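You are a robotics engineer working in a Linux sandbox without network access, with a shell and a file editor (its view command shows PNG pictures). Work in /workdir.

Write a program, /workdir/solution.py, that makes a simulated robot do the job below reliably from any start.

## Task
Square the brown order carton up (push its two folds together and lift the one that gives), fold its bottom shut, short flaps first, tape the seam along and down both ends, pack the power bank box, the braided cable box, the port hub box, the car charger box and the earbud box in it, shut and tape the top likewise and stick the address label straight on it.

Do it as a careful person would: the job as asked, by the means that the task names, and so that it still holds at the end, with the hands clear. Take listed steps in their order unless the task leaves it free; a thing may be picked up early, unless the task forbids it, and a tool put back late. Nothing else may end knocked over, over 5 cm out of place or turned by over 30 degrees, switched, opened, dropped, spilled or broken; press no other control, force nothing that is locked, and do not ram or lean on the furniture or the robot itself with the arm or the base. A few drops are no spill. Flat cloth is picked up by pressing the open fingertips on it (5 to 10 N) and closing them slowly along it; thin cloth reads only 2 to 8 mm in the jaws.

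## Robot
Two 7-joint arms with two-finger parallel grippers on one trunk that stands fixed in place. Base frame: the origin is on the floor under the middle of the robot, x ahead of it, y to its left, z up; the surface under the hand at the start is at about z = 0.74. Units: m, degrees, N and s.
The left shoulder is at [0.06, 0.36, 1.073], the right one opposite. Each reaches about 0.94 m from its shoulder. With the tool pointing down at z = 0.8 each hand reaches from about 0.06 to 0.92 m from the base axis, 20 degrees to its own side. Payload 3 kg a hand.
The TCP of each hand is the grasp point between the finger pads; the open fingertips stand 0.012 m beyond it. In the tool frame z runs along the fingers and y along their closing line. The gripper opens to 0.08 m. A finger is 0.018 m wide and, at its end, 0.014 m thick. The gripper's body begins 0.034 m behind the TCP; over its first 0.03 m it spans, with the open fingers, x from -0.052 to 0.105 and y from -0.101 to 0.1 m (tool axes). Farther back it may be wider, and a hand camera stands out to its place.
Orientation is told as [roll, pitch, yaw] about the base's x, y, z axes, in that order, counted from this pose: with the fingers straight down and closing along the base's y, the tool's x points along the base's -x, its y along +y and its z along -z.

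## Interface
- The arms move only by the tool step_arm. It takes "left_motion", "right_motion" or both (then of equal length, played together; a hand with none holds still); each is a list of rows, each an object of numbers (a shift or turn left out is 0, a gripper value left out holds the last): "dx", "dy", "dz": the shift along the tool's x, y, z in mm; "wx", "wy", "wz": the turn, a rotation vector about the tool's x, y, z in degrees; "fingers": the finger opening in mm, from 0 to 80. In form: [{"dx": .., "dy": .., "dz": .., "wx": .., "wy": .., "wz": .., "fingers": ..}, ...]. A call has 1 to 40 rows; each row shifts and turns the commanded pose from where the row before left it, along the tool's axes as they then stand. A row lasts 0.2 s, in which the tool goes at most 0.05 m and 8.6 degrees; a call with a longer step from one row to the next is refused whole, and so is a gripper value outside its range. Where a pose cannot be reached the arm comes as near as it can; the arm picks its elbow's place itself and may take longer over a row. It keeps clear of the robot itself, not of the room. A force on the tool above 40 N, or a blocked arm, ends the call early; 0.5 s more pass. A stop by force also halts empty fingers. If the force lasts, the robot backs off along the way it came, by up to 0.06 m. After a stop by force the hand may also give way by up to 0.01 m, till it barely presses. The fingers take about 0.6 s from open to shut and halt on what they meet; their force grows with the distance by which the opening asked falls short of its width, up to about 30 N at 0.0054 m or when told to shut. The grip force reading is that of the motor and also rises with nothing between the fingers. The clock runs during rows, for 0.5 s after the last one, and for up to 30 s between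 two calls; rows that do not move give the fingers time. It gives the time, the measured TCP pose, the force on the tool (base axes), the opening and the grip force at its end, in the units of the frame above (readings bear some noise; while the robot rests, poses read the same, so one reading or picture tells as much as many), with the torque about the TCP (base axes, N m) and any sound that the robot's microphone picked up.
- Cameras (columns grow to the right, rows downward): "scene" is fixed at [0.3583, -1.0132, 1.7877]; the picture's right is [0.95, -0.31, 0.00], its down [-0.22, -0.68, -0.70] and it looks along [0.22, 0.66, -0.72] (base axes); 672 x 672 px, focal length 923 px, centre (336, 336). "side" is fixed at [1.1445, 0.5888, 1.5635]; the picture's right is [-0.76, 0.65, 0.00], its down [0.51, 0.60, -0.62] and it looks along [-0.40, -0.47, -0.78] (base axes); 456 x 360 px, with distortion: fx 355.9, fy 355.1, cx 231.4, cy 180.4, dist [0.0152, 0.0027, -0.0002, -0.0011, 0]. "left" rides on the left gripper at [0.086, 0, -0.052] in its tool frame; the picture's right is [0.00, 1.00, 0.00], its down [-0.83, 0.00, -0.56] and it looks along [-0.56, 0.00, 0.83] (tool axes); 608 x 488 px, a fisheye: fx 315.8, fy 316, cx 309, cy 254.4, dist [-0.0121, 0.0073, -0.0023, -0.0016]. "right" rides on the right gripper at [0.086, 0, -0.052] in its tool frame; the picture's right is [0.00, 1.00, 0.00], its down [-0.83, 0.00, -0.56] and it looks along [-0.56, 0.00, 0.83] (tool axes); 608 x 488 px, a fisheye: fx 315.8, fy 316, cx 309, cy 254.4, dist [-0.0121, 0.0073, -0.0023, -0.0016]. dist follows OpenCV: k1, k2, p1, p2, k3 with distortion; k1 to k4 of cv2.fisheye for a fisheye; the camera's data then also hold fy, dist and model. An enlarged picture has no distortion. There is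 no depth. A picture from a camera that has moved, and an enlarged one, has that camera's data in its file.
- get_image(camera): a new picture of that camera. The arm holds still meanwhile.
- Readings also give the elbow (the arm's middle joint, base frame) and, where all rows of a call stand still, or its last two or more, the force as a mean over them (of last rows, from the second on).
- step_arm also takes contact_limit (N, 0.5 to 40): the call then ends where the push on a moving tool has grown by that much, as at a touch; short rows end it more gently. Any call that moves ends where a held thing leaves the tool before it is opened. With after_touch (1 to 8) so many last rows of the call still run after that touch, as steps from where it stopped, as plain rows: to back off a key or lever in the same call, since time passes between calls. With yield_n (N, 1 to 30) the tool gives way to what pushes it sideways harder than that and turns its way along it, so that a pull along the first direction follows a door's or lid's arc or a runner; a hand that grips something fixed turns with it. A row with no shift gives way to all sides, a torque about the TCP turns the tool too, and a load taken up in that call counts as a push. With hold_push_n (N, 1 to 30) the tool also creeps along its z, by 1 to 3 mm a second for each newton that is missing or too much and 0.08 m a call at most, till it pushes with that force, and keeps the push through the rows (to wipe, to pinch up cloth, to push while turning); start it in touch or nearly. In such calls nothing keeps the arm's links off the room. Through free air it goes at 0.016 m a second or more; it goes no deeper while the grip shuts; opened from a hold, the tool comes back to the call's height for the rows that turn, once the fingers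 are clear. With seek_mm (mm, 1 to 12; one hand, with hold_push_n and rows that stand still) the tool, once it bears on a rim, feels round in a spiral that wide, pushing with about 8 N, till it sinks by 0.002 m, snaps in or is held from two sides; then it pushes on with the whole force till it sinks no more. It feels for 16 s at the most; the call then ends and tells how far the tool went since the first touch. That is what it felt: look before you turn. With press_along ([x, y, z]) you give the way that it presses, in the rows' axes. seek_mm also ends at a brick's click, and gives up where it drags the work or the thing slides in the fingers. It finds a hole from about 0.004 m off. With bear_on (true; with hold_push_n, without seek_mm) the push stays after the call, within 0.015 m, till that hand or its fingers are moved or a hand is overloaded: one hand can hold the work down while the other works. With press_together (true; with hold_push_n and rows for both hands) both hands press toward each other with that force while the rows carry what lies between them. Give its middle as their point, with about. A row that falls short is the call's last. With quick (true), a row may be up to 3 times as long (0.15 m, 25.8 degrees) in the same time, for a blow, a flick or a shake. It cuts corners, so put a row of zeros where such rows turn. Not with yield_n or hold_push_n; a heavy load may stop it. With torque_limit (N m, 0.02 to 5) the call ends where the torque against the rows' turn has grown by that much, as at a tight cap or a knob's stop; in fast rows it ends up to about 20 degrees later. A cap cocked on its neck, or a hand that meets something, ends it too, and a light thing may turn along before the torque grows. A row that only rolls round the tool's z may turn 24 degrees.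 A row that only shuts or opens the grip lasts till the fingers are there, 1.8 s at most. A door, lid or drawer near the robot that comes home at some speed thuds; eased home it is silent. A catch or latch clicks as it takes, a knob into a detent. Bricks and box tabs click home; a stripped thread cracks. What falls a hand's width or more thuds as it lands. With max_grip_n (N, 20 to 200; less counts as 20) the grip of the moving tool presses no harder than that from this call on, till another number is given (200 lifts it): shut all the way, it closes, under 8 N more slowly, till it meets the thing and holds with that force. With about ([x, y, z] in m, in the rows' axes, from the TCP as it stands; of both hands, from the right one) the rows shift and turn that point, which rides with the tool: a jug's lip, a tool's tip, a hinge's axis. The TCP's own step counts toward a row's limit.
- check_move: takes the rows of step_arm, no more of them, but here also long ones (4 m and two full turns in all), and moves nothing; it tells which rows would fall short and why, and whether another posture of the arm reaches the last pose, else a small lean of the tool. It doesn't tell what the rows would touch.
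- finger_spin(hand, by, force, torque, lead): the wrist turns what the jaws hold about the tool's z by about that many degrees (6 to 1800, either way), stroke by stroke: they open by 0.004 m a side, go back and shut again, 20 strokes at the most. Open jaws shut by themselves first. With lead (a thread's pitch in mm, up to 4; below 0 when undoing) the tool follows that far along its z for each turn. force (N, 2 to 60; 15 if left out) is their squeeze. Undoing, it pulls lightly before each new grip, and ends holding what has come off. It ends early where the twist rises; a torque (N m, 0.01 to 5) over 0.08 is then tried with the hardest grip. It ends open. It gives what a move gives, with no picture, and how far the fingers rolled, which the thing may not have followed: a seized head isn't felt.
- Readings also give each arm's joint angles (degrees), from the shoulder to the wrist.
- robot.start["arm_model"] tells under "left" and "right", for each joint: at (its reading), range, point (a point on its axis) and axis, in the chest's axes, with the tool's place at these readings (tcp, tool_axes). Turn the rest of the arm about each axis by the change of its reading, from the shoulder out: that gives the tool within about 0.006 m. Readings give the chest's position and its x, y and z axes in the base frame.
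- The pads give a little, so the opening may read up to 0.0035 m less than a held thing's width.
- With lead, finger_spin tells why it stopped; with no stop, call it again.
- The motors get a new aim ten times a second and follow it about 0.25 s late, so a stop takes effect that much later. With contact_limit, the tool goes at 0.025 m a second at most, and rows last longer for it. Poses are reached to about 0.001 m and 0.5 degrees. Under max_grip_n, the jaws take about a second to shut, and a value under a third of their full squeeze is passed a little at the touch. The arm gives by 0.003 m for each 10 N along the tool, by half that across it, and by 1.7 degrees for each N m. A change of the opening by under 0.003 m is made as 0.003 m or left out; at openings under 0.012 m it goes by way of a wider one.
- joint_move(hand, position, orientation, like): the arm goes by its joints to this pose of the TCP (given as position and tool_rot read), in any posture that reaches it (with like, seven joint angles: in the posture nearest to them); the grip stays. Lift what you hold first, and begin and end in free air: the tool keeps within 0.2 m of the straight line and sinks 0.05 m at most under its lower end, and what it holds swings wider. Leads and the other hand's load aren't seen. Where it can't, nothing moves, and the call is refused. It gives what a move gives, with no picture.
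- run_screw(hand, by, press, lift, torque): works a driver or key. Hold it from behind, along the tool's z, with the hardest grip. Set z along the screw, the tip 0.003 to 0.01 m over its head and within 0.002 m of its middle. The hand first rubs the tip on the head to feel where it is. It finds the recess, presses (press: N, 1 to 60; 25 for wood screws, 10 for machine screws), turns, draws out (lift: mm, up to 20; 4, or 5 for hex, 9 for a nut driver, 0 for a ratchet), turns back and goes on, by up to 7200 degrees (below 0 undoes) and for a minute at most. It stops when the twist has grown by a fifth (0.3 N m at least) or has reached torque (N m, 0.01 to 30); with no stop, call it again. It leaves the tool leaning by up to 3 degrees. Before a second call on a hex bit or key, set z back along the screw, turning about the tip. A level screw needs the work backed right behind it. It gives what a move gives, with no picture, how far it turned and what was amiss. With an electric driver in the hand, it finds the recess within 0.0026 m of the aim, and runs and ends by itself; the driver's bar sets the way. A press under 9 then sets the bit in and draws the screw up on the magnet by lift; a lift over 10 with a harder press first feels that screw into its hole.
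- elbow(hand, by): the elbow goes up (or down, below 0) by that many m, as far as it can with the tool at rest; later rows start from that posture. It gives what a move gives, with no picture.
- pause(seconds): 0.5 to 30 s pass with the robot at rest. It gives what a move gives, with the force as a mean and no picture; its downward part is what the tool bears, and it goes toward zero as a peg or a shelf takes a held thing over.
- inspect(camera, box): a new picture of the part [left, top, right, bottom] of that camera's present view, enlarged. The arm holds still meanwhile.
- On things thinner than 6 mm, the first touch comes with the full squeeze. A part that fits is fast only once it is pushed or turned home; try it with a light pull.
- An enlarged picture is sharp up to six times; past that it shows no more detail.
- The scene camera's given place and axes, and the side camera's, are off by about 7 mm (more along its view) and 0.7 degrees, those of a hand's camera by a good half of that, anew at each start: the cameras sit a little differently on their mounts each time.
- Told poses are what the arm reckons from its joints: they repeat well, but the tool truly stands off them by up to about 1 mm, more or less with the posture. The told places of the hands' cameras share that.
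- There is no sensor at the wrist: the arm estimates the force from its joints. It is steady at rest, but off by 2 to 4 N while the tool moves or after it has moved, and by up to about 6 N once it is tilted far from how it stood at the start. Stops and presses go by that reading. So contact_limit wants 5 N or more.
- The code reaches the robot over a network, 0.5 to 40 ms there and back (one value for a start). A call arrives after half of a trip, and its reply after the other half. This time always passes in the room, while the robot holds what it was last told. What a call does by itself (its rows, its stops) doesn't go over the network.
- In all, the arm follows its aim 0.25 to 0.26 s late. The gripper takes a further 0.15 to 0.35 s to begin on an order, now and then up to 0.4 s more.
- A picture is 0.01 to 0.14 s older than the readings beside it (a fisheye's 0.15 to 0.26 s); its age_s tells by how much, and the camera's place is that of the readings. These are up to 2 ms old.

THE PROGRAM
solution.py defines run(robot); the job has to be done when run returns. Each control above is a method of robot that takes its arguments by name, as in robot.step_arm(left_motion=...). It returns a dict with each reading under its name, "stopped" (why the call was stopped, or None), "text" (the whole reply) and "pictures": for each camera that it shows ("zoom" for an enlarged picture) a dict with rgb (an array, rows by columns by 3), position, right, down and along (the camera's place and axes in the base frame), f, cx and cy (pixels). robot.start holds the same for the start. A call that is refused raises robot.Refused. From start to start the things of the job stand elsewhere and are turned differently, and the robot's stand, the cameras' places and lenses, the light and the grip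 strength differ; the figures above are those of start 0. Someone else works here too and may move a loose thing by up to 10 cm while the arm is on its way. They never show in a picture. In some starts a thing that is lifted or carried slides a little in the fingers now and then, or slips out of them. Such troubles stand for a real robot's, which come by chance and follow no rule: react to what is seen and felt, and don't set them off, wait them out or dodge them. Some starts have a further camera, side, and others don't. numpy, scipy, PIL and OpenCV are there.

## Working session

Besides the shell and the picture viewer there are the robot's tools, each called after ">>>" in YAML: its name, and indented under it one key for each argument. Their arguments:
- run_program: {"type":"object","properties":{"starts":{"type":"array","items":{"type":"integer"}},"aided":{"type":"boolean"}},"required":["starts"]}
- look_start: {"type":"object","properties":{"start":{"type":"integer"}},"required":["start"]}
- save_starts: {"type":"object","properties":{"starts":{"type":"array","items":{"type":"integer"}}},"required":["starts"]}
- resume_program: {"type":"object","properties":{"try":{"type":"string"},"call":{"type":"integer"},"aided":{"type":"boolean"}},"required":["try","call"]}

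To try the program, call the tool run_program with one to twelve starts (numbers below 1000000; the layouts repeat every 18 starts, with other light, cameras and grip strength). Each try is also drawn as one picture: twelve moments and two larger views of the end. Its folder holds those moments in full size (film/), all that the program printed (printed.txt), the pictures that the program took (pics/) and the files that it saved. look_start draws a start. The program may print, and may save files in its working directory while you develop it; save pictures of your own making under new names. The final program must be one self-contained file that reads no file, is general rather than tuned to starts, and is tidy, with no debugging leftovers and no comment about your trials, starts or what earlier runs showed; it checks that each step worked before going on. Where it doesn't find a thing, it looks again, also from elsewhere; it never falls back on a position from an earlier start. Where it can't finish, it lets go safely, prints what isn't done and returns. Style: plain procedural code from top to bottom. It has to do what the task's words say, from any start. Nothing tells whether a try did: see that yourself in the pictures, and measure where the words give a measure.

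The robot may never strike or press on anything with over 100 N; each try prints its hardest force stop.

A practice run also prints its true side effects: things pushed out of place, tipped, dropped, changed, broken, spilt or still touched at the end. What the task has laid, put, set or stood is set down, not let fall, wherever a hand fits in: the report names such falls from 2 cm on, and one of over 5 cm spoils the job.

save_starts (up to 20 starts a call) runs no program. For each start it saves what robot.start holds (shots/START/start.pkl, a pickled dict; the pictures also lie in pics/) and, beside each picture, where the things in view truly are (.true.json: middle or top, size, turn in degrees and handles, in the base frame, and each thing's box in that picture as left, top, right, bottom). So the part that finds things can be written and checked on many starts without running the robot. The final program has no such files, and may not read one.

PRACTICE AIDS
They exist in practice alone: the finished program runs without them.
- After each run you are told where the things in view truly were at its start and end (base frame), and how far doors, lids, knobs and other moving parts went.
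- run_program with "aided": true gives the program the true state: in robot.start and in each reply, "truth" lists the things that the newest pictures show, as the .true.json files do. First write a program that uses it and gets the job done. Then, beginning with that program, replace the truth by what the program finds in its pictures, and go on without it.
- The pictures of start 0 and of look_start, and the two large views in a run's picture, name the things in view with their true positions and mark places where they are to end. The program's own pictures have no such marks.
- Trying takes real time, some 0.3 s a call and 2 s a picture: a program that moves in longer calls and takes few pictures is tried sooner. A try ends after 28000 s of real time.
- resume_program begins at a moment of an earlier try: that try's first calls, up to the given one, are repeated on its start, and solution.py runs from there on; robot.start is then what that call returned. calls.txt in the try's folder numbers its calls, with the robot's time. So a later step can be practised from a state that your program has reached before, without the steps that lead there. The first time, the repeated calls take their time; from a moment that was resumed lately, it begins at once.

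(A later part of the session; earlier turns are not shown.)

```bash
cd /workdir && cat src/c_carton.py
```

```text
# ---------------------------------------------------------------- opening the carton

def find_lying(spread):
    """Look for the tube that lies on a long wall, opened to about this angle; give its flat pose and angle."""
    go_home()
    views = []
    for shift in ([0, 0, 0], [0.06, -0.06, -0.04], [-0.04, 0.06, 0.02]):
        move(*[(home(hand)[0] + np.multiply(shift, [1, side_of(hand), 1]), None) for hand in HANDS])
        views += look(*HANDS)
        fits = [fit_thing(views, "brown", lying_faces, [*pose, angle], (0.02, 0.02, 10, 6))
                for pose in spot(views, "brown", flat_faces, range(-135, -44, 5))[:2] for angle in spread]
        state["fits"] = fits
        values, share = max(fits, key=lambda result: result[1], default=(None, 0))
        if share > 0.5:
            return values[:3], values[3]
    raise Failed("the carton was not found")


def tune_cameras():
    """Measure the cameras' colours on the table, and their places on the hands by the flat carton."""
    state.update(grey=dict.fromkeys(HANDS, np.zeros(3)), mount=dict.fromkeys(HANDS, np.zeros(6)))
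    go_home()
    state["grey"] = {view["hand"]: measure_grey(view) for view in look(*HANDS)}
    for _ in range(3):
        flat, _ = find_lying([2])
        middle, views = np.clip(at(flat, WIDTH / 2, 0, 1.04), [0.6, -0.02, 0], [0.67, 0.02, 2]), []
        for x, y, camera in ((0, 0.16, (-1, 0)), (-0.11, 0.17, (0, 1)), (0.09, 0.16, (0, 1)), (0, 0.16, (1, 0.2))):
            move(*[(middle + [x, y * side, 0], down(BASE, (camera[0], camera[1] * side))) for side in (1, -1)])
            views += look(*HANDS)
        mounts, share = measure_mounts(views, flat)
        if share > 0.8:
            state["mount"] = mounts
            return
    raise Failed("the cameras' pictures of the carton do not agree")


def drag(hand, touch, goal, newtons):
    """Press the fingertips on a thing at the target touch and slide it along the table to the target goal."""
    move_one(hand, above(touch, 0.07))
    settle(hand)
    if move_one(hand, above(touch, 0.008), step=0.005, touch=8):
        if tool(hand)[0][2] > touch[0][2] + 0.045:
            raise Failed("the fingers landed on something")
        move_one(hand, raised(hand, 0.005))
    press(hand, -UP, newtons, 0.025)
    move_one(hand, above(goal, state["aim"][hand][0][2] - touch[0][2]), step=0.005, angle=2, touch=18)
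    move_one(hand, raised(hand, 0.07), step=0.02)


def clear_of_gun(flat, gun):
    """Slide the flat carton away from the gun's roller if the hand has no room between them."""
    gap = local(flat, at(gun, 0.185, -0.037, 0))[0] - ROLLER_RADIUS - LENGTH / 2 - WIDTH
    if gap > 0.036:
        return flat
    touch, goal = [(at(flat, u, 0, TABLE + 0.013 + TIP), down(flat, (1, 0)), 80) for u in (0.2, 0.156 + gap)]
    drag("right", touch, goal, 9)
    return find_lying([2])[0]


def fold_targets(flat, spread, press, shift=0.0, roll=0.0, lean=0.0):
    """Both hands' targets on the two folds of the lying tube, opened to the angle spread."""
    pivot = np.array([LENGTH / 2 + shift, TABLE + BOARD])
    low = pivot + LENGTH * np.array([-cos(roll), sin(roll)])
    high = pivot + WIDTH * np.array([cos(spread - roll), sin(spread - roll)])
    push = (press - 0.004 * sin(spread / 2)) * unit(high - low) * [1, roll > 0]
    low, high = low + push, high - push
    axes = down(flat, (-1, 0), (-lean, 0))
    left = at(flat, low[0], 0, low[1]) + axes @ [0.009, 0, -0.0098]
    right = at(flat, high[0] + 0.009, 0, high[1] + 0.0035)
    return (left, axes), (right, down(flat, (1, 0)))


def beside_folds(flat, out, z):
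    """Both hands' targets with the fingertips at this height, this far outside the two folds."""
    return ((at(flat, -LENGTH / 2 - out, 0, TABLE + z + TIP), down(flat, (-1, 0)), 60),
            (at(flat, LENGTH / 2 + WIDTH + out, 0, TABLE + z + TIP), down(flat, (1, 0)), 60))


def open_tube(flat):
    """Push the two folds together, lift the right one and work the creases well past square."""
    move(*beside_folds(flat, -0.03, 0.14))
    seen, share = fit_thing(look(*HANDS), "brown", flat_faces, flat, reaches=(24, 16, 10, 8, 8), slack=6)
    state["dev"]("hover", share, seen - flat)
    if share < 0.56 or np.linalg.norm(seen[:2] - flat[:2]) > 0.012:
        raise Failed("the carton has moved")
    flat = (flat + seen) / 2
    move(*beside_folds(flat, -0.012, 0.05))
    settle()
    move_both([beside_folds(flat, -0.012, 0.02), beside_folds(flat, 0.021, 0.02)], step=0.008)
    if move(*beside_folds(flat, 0.014, 0.005), step=0.005, touch=12):
        raise Failed("there is no room beside the folds")
    move(*beside_folds(flat, 0.013, 0.0015), step=0.005)
    lifting = [(2, 0.017), (6, 0.017), (12, 0.012), (20, 0.007), (30, 0.005), (40, 0.004), (41, 0.004, 0, 0.3),
               (42, 0.004, 0.08, 0.3)]
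    move_both([fold_targets(flat, *point) for point in lifting], step=0.006)
    working = [(55, 0.004, 0.1, 3, 20), (70, 0.004, 0.1, 8, 30), (90, 0.004, 0.1, 16, 40),
               (110, 0.004, 0.1, 25, 50), (120, 0.004, 0.1, 30, 52), (130, 0.004, 0.1, 34, 54),
               (120, 0.002, 0.1, 30, 52), (110, 0.002, 0.1, 25, 50), (90, 0.002, 0.1, 14, 40),
               (70, 0.002, 0.1, 5, 28), (60, 0.002, 0.1, 2, 20), (48, -0.005, 0.1, 1, 15)]
    move_both([fold_targets(flat, *point) for point in working], step=0.012, angle=3)
    left, right = state["aim"]["left"][0], state["aim"]["right"][0]
    move([(left + way(flat, -0.01, 0, 0.06), None), (at(flat, -0.08, 0, 1.0), down(flat, (-1, 0)))],
         [(right + way(flat, 0.02, 0, 0.03), None), (at(flat, 0.36, 0, 1.05), None)])


def grip(hand, width, what):
    """Shut the fingers and make sure that they hold something of this width."""
    fingers(**{hand: 0})
    if not max(width - 0.005, 0.001) < opening(hand) < width + 0.003:
        raise Failed("the fingers missed " + what)


def stand_tube(lying, spread):
    """Pinch the upper bottom flap of the lying tube and stand the tube on its top flaps."""
    level = down(lying, (-1, 0), (0, -90))
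    pinch = at(lying, WIDTH * cos(spread) - 0.06, -0.119, TABLE + 0.0056 + WIDTH * sin(spread))
    before = pinch + way(lying, 0, -0.07)
    move(left=[(at(lying, -0.18, -0.14, 1.03), down(lying, (-1, 0)), 50),
               (before + way(lying, -0.06, 0, 0.1), down(lying, (-1, 0), (0, -45))), (before, level)])
    move(left=(pinch, level), step=0.02)
    grip("left", BOARD, "the flap")
    place = np.array([0.675, 0.0, -50.0])
    ahead = np.array([0, 0, -90.0])
    move(left=[raised("left", 0.03), (np.array([0.61, 0.0, 0.99]), down(ahead, (-1, 0), (0, -90))),
               (np.array([0.68, 0.05, 1.09]), down(ahead, (-1, 0), (0, -45))),
               (np.array([0.72, 0.08, 1.08]), down(ahead, (-1, 0))),
               (at(place, -0.06, 0.092, 1.04), down(place, (-1, 0))),
               (at(place, -0.06, 0.092, 1.003), None)], step=0.02, angle=5)
    return place


def square_tube(place, spread):
    """With a long flap in each hand, shear the standing tube until it rests square."""
    def targets(pose, angle, z):
        offset = -WIDTH * cos(angle)
        back = max(0.0, offset) / 2
        return ((at(pose, -0.06 - back, 0.092, z), down(pose, (-1, 0))),
                (at(pose, 0.09 + offset - back, 0.092 - 0.184 * sin(angle), z), down(pose, (1, 0), (20, 0))))

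    right = targets(place, spread, 1.004)[1]
    move(right=above(right, 0.07, 60))
    move(right=right, step=0.02)
    grip("right", BOARD, "the flap")
    move_both([targets(place, angle, 1.01) for angle in np.linspace(spread, 133, 6)], step=0.015)
    call("pause", seconds=30)
    path = [targets(place, angle, 1.01) for angle in (120, 105, 90)]
    path += [targets(place + (WORK - place) * part, 90, 1.01) for part in (0.25, 0.5, 0.75, 1)]
    move_both(path + [targets(WORK, 90, 1.002)], step=0.015)
    fingers(left=30, right=30)
    move(raised("left", 0.06), raised("right", 0.06))
    state["carton"] = WORK


def square_up():
    tune_cameras()
    go_home("left")
    gun = search("right", *GUN)
    for _ in range(6):
        pose, spread = find_lying([2, 45])
        try:
            if spread > 30:
                place = stand_tube(pose, spread)
                break
            open_tube(clear_of_gun(pose, gun))
        except Failed:
            back_off("right", "left")
    else:
        raise Failed("the carton could not be opened and stood up")
    square_tube(place, 71)
    if abs(see_carton(RIM_ON_FLAPS, UPRIGHT) - 90) > 8:
        raise Failed("the carton did not stay square")


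# ---------------------------------------------------------------- folding the flaps

# How the far, left, near and right flaps rest after each step, counted from upright toward shut.
UPRIGHT, SPLAYED, OPEN = (0, 0, 0, 0), (0, -38, 0, -38), (-15, -38, -40, -38)
CREASED, FOLDED, SHUT = (60, -38, 60, -38), (90, 52, 90, 52), (90, 90, 90, 90)


def flap_point(carton, rim, side, angle, reach, along):
    """A point of a flap and the flap's outward normal.

    side is the flap's outward direction (u, w), angle counts from upright toward shut,
    reach is the distance from the crease and along the shift along the crease.
    """
    out = way(carton, *side)
    crease = at(carton, side[0] * LENGTH / 2 + abs(side[1]) * along, side[1] * WIDTH / 2 + abs(side[0]) * along, rim)
    return crease + reach * (UP * cos(angle) - out * sin(angle)), out * cos(angle) + UP * sin(angle)


def on_flap(carton, rim, side, angle, reach, axes, along=0.0):
    """The target that puts the shut fingertips on the outside of a flap."""
    point, normal = flap_point(carton, rim, side, angle, reach, along)
    clear = 0.004 + 0.009 * abs(normal @ axes[:, 0]) + 0.014 * abs(normal @ axes[:, 1])
    return point + clear * normal - TIP * axes[:, 2], axes


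def astride_flap(carton, rim, side, angle, reach, axes, jaws, along=0.0):
    """The target that has a flap between the open jaws, with the inner fingertip on its inside."""
    point, _ = flap_point(carton, rim, side, angle, reach, along)
    outward = axes[:, 1] * np.sign(axes[:, 1] @ way(carton, *side))
    return point - TIP * axes[:, 2] + outward * jaws / 2000, axes, jaws


def splay(targets):
    """Bend two facing flaps outward at once, so that the carton stays where it is."""
    start = targets(12, 0.065, 8, 70)
    move(above(start[0], 0.05), above(start[1], 0.05))
    move(*start, step=0.02)
    bend = [(0, 0.065, 8, 60), (-15, 0.065, 5), (-30, 0.065, 0), (-45, 0.065, -5), (-60, 0.065, -10), (-75, 0.065, -10)]
    move_both([targets(*point) for point in bend], step=0.01)
    call("pause", seconds=3)
    move_both([targets(*point) for point in ((-50, 0.065, -5), (-25, 0.075, 0), (-15, 0.115, 0))], step=0.02)


def splay_long_flaps(carton, rim):
    def targets(angle, reach, lean, jaws=50):
        return [astride_flap(carton, rim + 0.003, (0, side), angle, reach,
                             down(carton, (-side, 0), (0, side * lean)), jaws) for side in (1, -1)]

    splay(targets)


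def splay_near_flap(carton, rim):
    """Bend the near short flap out of the forearms' way; the far one is only sprung against it."""
    def targets(angle, reach, lean, jaws=50):
        return (astride_flap(carton, rim - 0.002, (-1, 0), angle, reach, down(carton, (0, 1), (-lean, 0)), jaws),
                astride_flap(carton, rim - 0.002, (1, 0), max(angle, -33), reach, down(carton, (0, -1), (-15, -15)),
                             jaws, -0.02))

    splay(targets)


def crease_short_flaps(carton, rim):
    """Fold both short flaps in at once and well past level, so that they rest half shut."""
    def targets(angle, reach, part):
        left = down(carton, (0, -1), (-21 * part, 15 * part))
        right = down(carton, (0, -1), (16 * part - 10, -6))
        return (on_flap(carton, rim - 0.005, (-1, 0), angle, reach, left, 0.015),
                on_flap(carton, rim - 0.005, (1, 0), angle, reach, right, 0.015))

    outward = -10 if rim == RIM_ON_FLAPS else -28
    start = targets(outward, 0.074, 0)
    move(above(start[0], 0.04, 0), above(start[1], 0.04, 0))
    folding = [(outward, 0.074, 0), (0, 0.074, 0), (15, 0.072, 0.3), (30, 0.065, 0.6), (45, 0.058, 0.9), (60, 0.05, 1),
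               (75, 0.044, 1), (90, 0.043, 1), (111, 0.043, 1)]
    move_both([targets(*point) for point in folding], step=0.008)
    call("pause", seconds=10)
    move_both([targets(*point) for point in ((80, 0.046, 1), (50, 0.055, 1), (25, 0.09, 0.6))], step=0.02)
    move(left=(at(carton, -0.04, 0.02, rim + 0.11), down(carton, (0, -1))),
         right=(at(carton, 0.1, -0.24, rim + 0.12), down(carton, (0, -1))))


def fold_long_flaps(carton, rim):
    """Hold the short flaps down with the left hand and fold the long ones over them."""
    def front(angle, reach=0.07, lean=58):
        return on_flap(carton, rim, (0, -1), angle, reach, down(carton, (0, -1), (0, -max(lean, -angle))), 0.01)

    def back(angle, reach=0.07, lean=55):
        return on_flap(carton, rim, (0, 1), angle, reach, down(carton, (0, -1), (0, max(lean, -angle))), -0.045)

    def get_behind(hand, target):
        aside = target[0] + way(carton, 0, 0.03 * side_of(hand))
        move_one(hand, [(aside + 0.08 * UP, target[1], 0), (aside, None)], step=0.03)
        move_one(hand, target, step=0.008)

    back_start, front_start = np.clip(state["flaps"][1::2] - 17, -80, -55)
    get_behind("right", front(front_start))
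    folding = [front(angle) for angle in (-50, -35, -20, -5, 10, 25, 40, 55, 66)]
    if state["flaps"][1::2].max() < 0:
        holding = turn(way(carton, 1, 0), -35) @ turn(way(carton, 0, 1), -16) @ down(carton, (0, -1))
        move(left=(at(carton, 0.028, 0.015, rim + 0.08), holding, 80))
        move(left=(at(carton, 0.028, 0.015, rim - 0.002), None), step=0.01)
        move(right=folding, step=0.008)
        move(left=(state["aim"]["left"][0] + way(carton, 0, 0.02, 0.09), None), step=0.02)
    else:
        move(right=folding, step=0.008)
    move(right=[front(angle) for angle in (80, 90, 96)], step=0.005)
    get_behind("left", back(back_start))
    move(left=[back(angle) for angle in (-50, -35, -15, 5, 25, 45, 65, 80, 93)], step=0.008)
    call("pause", seconds=10)
    move([back(60), back(35, 0.09, 45), (at(carton, -0.06, 0.06, rim + 0.12), down(carton, (-1, -1), (-10, 15)))],
         [front(60), front(35, 0.09, 45), (at(carton, 0.05, -0.22, rim + 0.13), down(carton, (0, -1)))], step=0.02)


def bend_flaps(step, rim, before, after):
    """Do a step until the flaps are seen to rest as they should after it."""
    for _ in range(3):
        try:
            step(state["carton"], rim)
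        except Failed:
            back_off()
        changed = np.not_equal(before, after)
        partly = [np.where(np.arange(4) == k, before, after) for k in np.flatnonzero(changed)]
        see_carton(rim, after, before, *partly)
        if np.abs(state["flaps"] - after)[changed].max() < 22:
            return
    raise Failed("the flaps did not stay as they were bent")


def hold_shut(carton, rim):
    """Press both long flaps down with the two fingers of the left hand."""
    holding = at(carton, -0.09, 0, rim + 0.013), down(carton, (-1, 0), (-20, 0)), 80
    move(left=above(holding, 0.09))
    move(left=above(holding, 0.012), step=0.01)
    press("left", -UP, 9, 0.025)
```

```bash
cd /workdir && cat src/d_tape.py
```

```text
# ---------------------------------------------------------------- taping

# The gun's axes point toward its nose, across it in its plane, and through it from the roll's open side.
GUN_ROLLER = np.array([0.179, 0.037, 0.0085])  # from the grip on the handle
GUN_TILT = 15.0  # the hand leans this far toward the nose
ROLLER_RADIUS = 0.0125
GUN = "tape gun", "red", gun_faces, range(-30, 211, 6)
LABEL = "address label", "white", label_faces, range(-66, 67, 6)
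WALL = LENGTH / 2 + 0.004 + ROLLER_RADIUS  # the roller's place when it touches an end


def gun_axes(heading, pitch=0.0, bank=0.0):
    """The axes of a gun that has been turned from lying on its side: nose down by pitch, rolled by bank."""
    return turn(UP, heading) @ turn([0, 1, 0], pitch) @ turn([1, 0, 0], bank) @ np.diag([1.0, -1.0, -1.0])


def gun_target(roller, axes):
    """The hand's target that gives the gun these axes and puts its roller at this point."""
    return roller - axes @ state["roller"], axes @ turn([0, 1, 0], -state["tilt"]) @ np.diag([-1.0, -1.0, 1.0])


def gun_lying(gun, pitch=0.0):
    """The target for the gun that lies at a flat pose, or is tipped up from there onto its nose."""
    axes = gun_axes(gun[2], pitch)
    return gun_target(at(gun, 0.203, 0, TABLE) + axes @ [-0.018, 0.037, -0.0265], axes)


def gun_at(carton, u, z, pitch, twist=0.0):
    """The target that puts the roller at (u, z) over the seam; at pitch 40 the handle is upright.

    With twist the hand turns on by that angle, so that the jaws spring the roller against a wall.
    """
    position, axes = gun_target(at(carton, u, 0, z), gun_axes(carton[2], 50 + pitch, 90))
    return position, turn(way(carton, 0, 1), twist) @ axes


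def gun_route():
    """The way from the gun's rest to the carton's far end. The gun is never level, where it would sag in the jaws."""
    places = [((0.62, -0.44, 1.02), 80, 32, 0), ((0.55, -0.42, 1.08), 40, 25, 25), ((0.58, -0.36, 1.12), -5, 10, 45),
              ((0.68, -0.28, 1.14), -30, 40, 75)]
    return [(np.array(place), gun_target(BASE, gun_axes(*angles))[1]) for place, *angles in places]


def find_gun(expected):
    state.update(roller=GUN_ROLLER.copy(), tilt=GUN_TILT)
    return close_in("right", expected, lambda pose: above(gun_lying(pose), 0.14, 80), *GUN)


def crowded(pose, first, last):
    """Tell whether a hand's body that lies low across a pose, from u = first to last, would touch the label feeder."""
    body = [at(pose, u, w, 0) for u in np.linspace(first, last, 4) for w in np.linspace(-0.1, 0.1, 11)]
    u, w, _ = np.transpose([local(state["label"], point) for point in body])
    return np.any((np.abs(u) < 0.065) & (np.abs(w) < 0.046) | (np.abs(u - 0.026) < 0.068) & (np.abs(w) < 0.067))


def slide_gun(gun, goal):
    """Take the handle with the fingertips alone and slide the gun along the table; give its new flat pose."""
    def pinch(pose):
        return at(pose, -0.05, 0, TABLE + 0.047), down(pose, (-1, 0))

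    with suppress(Failed):
        move(right=above(pinch(gun), 0.04, 45))
        settle("right")
        if not move(right=pinch(gun), step=0.005, touch=8):
            grip("right", 0.022, "the gun's handle")
            move(right=pinch(goal), step=0.008, angle=3)
    fingers(right=45)
    move(right=raised("right", 0.1))
    return find_gun(goal)


def see_handle():
    """How the gun's handle lies in the right hand: its shift along the fingers and its sag."""
    position, axes = tool("right")
    nominal = gun_axes(0) @ turn([0, 1, 0], -GUN_TILT) @ np.diag([-1.0, -1.0, 1.0])
    top = (gun_faces(BASE)[0] - [0.006, 0, TABLE + 0.035]) @ nominal

    def handle(values):
        slid = turn([0, 1, 0], values[1]) @ turn([0, 0, 1], values[3])
        return [position + (top @ slid.T + [0, values[2], values[0]]) @ axes.T]

    views = look("right")
    fits = [fit_thing(views, "red", handle, (0, sag, 0, 0), (0.005, 8, 0.003, 3), count=40) for sag in (0, 12)]
    state["fits"] = fits
    return max(fits, key=lambda result: result[1])[0][:2]


def take_gun(gun):
    """Grip the gun's handle close to the roll, tip the gun up onto its nose and lift it."""
    move(right=above(gun_lying(gun), 0.04, 42))
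    settle("right")
    if move(right=gun_lying(gun), step=0.005, touch=8):
        raise Failed("the hand met something over the gun's handle")
    grip("right", 0.022, "the gun's handle")
    state["handle"] = see_handle()
    move(right=[gun_lying(gun, pitch) for pitch in (10, 20, 32)], step=0.012)
    move(right=raised("right", 0.1), step=0.015)


def check_gun():
    """Allow for how the gun has slid in the jaws since it was gripped."""
    shift, sag = see_handle() - state["handle"]
    state["dev"]("slid", shift, sag)
    if abs(sag) > 10 or abs(shift) > 0.012:
        raise Failed("the gun has slid too far in the jaws")
    state.update(tilt=GUN_TILT - sag, roller=GUN_ROLLER + [0, 0, shift])


def put_gun_down(gun):
    """Carry the gun back, set its nose on the table, lay it down and let go; give its flat pose."""
    route = gun_route()
    nearest = np.argmax([np.trace(axes.T @ tool("right")[1]) for _, axes in route])
    try:
        if not 0.012 < opening("right") < 0.036:
            raise Failed("the gun is not in the hand")
        move(right=route[nearest::-1] + [above(gun_lying(gun, 32), 0.1)], step=0.025, angle=6)
        move(right=[above(gun_lying(gun, pitch), 0.002) for pitch in (32, 20, 10, 3)], step=0.012)
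        settle("right")
        move(right=gun_lying(gun), step=0.005, touch=8)
        fingers(right=42)
        move(right=raised("right", 0.14))
    except Failed:
        back_off("right")
        gun = search("right", *GUN)
    return find_gun(gun)


def fetch_gun(gun):
    """Bring the gun to the carton; give the flat pose from which it was lifted."""
    for _ in range(6):
        roomy = gun.copy()
        while crowded(roomy, 0, 0.04):
            roomy -= [0.004, 0.006, 0]
        if crowded(gun, 0, 0.04):
            gun = slide_gun(gun, roomy - [0.003, 0.004, 0])
            continue
        try:
            take_gun(gun)
            move(right=gun_route(), step=0.025, angle=6)
            check_gun()
            return gun
        except Failed:
            gun = put_gun_down(gun)
    raise Failed("the tape gun could not be picked up")


def return_gun(gun, rest):
    """Lay the gun down where it was lifted, and make sure that it ends where it was found."""
    gun = put_gun_down(gun)
    for _ in range(3):
        if np.linalg.norm(gun[:2] - rest[:2]) < 0.015 and abs(gun[2] - rest[2]) < 8:
            return
        gun = slide_gun(gun, rest)
    print("The tape gun is not back in its place.")


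def roll(carton, *points, step=0.006):
    """Lead the roller through points (u, z, pitch[, twist]), turning the gun about the roller."""
    path = []
    for point in points:
        start, end = state["rolled"], np.array([*point, 0.0][:4])
        count = int(np.abs(end - start)[2:].max() // 6) + 1
        path += [gun_at(carton, *(start + (end - start) * (k + 1) / count)) for k in range(count)]
        state["rolled"] = end
    move(right=path, step=step, angle=3)


def running():
    """Tell whether the tape has run without a break since the last time of listening."""
    sounds = heard()
    return "rip" in sounds and "snap" not in sounds


def tape_far_end(carton, top):
    """Start the tape half way down the far end and roll it up to the edge."""
    least = np.clip(10 + 2 * (26 - state["reading"]["right_gripper_force"]), 9, 19)
    for twist in least + np.array([0, 2, 4, 7]):
        roll(carton, (WALL + 0.015, top - 0.062, 70), step=0.02)
        settle("right")
        heard()
        roll(carton, (WALL, top - 0.062, 70), (WALL, top - 0.06, 70, twist))
        roll(carton, (WALL, top - 0.042, 70, twist + 2), step=0.003)
        if heard().endswith("rip"):
            roll(carton, (WALL, top, 70, twist + 8), step=0.003)
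        roll(carton, (WALL, state["rolled"][1], 70))
        if running():
            return
        roll(carton, (WALL + 0.015, state["rolled"][1], 70))
    raise Failed("the tape did not take on the carton's end")


def tape_top(carton, top):
    """Feel for the top with the roller and lay the tape along the seam."""
    edge, level = LENGTH / 2 - 0.004, top + ROLLER_RADIUS
    roll(carton, (WALL + 0.004, level + 0.016, 58), (edge, level + 0.018, 45))
    state["roller"][0] += 0.018 - press("right", -UP, 7, 0.035)
    roll(carton, (0.07, level - 0.005, 45), step=0.008)
    anchor = at(carton, -0.03, 0.082, top + 0.012), down(carton, (0, 1), (0, 35)), 80
    move(left=[raised("left", 0.03), (at(carton, -0.09, 0.1, top + 0.07), down(carton, (-1, 1), (-15, 20))),
               above(anchor, 0.02), above(anchor, 0.007)], step=0.02)
    press("left", -UP, 17, 0.025)
    roll(carton, (-0.04, level - 0.005, 42), (-0.11, level - 0.005, 27), (-LENGTH / 2, level - 0.005, 22), step=0.008)
    if not running():
        raise Failed("the tape did not run along the seam")


def tape_near_end(carton, top):
    """Roll the tape down the near end and tip the gun until its blade cuts."""
    roll(carton, (-WALL - 0.004, top + 0.009, 10), (-WALL - 0.005, top - 0.004, -10), (-WALL - 0.004, top - 0.015, -42))
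    wall, low = -WALL - 0.004 + press("right", way(carton, 1, 0), 6, 0.025), top - 0.055
    roll(carton, (wall + 0.006, top - 0.018, -42), (wall + 0.007, top - 0.038, -42), step=0.003)
    if not running():
        raise Failed("the tape did not run down the carton's end")
    roll(carton, (wall + 0.008, low, -42), step=0.003)
    roll(carton, (wall - 0.003, low, -42), (wall - 0.003, low, -12), step=0.012)
    wall += press("right", way(carton, 1, 0), 3, 0.03) - 0.003
    for count, pitch in enumerate(np.arange(-8, 15, 2.5)):
        roll(carton, (wall + 0.006 + 0.001 * count, low, pitch))
        if state["sounds"].endswith("snap"):
            break
    else:
        raise Failed("the tape was not cut")
    roll(carton, (wall - 0.02, low, pitch - 8), step=0.02)


def leave_carton(carton, top):
    """Take the roller off the carton, then the left hand, and bring the gun over the far end."""
    u, z, pitch, _ = state["rolled"]
    roll(carton, (1.06 * u, z + 0.005, pitch), (1.12 * u, top + 0.06, max(pitch, -5)), step=0.02)
    move(left=[raised("left", 0.05), (np.array([0.55, 0.36, 1.1]), down(BASE, (-1, 0)))])
    roll(carton, (max(u, -0.05), 1.0, 25 if u < 0 else 45), (0.08, 1.0, 45), step=0.03)


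def tape_seam(carton, rim):
    """Roll tape up the far end, along the seam and down the near end, cut it and put the gun back."""
    state["label"] = search("right", *LABEL)
    top, rest = rim + 0.004, find_gun(search("right", *GUN))
    gun = fetch_gun(rest)
    try:
        state["rolled"] = np.array([WALL + 0.03, top + 0.02, 55, 0])
        move(right=gun_at(carton, *state["rolled"]), step=0.03, angle=6)
        tape_far_end(carton, top)
        tape_top(carton, top)
        tape_near_end(carton, top)
    finally:
        with suppress(Failed):
            leave_carton(carton, top)
        return_gun(gun, rest)


def is_taped(carton, top):
    """Tell whether tape is seen all along the seam and down both ends, on both sides of the middle."""
    def covered(view, places):
        points = np.array([[at(carton, u, w, z) for u, z in places] for w in (-0.008, 0.008)])
        return sample(likeness(view, "orange"), project(view, points)) > 0.7

    seam = np.any([covered(view, [(u, top) for u in np.linspace(-0.12, 0.12, 25)]) for view in look(*HANDS)], 0)
    move((at(carton, -0.2, 0.04, top + 0.12), down(carton, (-1, 0))),
         (at(carton, 0.17, -0.04, top + 0.1), down(carton, (1, 0), (-20, 0))))
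    ends = [covered(view, [(end * (LENGTH / 2 + BOARD), top - z) for z in np.linspace(0.01, 0.035, 10)])
            for view, end in zip(look(*HANDS), (-1, 1))]
    go_home()
    state["dev"]("taped", *[part.mean() for part in (seam, *ends)])
    return seam.mean() > 0.85 and np.mean(ends, (1, 2)).min() > 0.7


def shut_and_tape(rim, before):
    """Fold the short flaps in, the long ones over them, and tape the seam."""
    bend_flaps(crease_short_flaps, rim, before, CREASED)
    bend_flaps(fold_long_flaps, rim, CREASED, FOLDED)
    for _ in range(3):
        try:
            hold_shut(state["carton"], rim)
            tape_seam(state["carton"], rim)
            see_carton(rim, SHUT)
            if is_taped(state["carton"], rim + 0.004):
                return
        except Failed:
            back_off()
            see_carton(rim, SHUT, FOLDED)
    raise Failed("the seam is not taped")


def shut_bottom():
    bend_flaps(splay_long_flaps, RIM_ON_FLAPS, UPRIGHT, SPLAYED)
    shut_and_tape(RIM_ON_FLAPS, SPLAYED)
```

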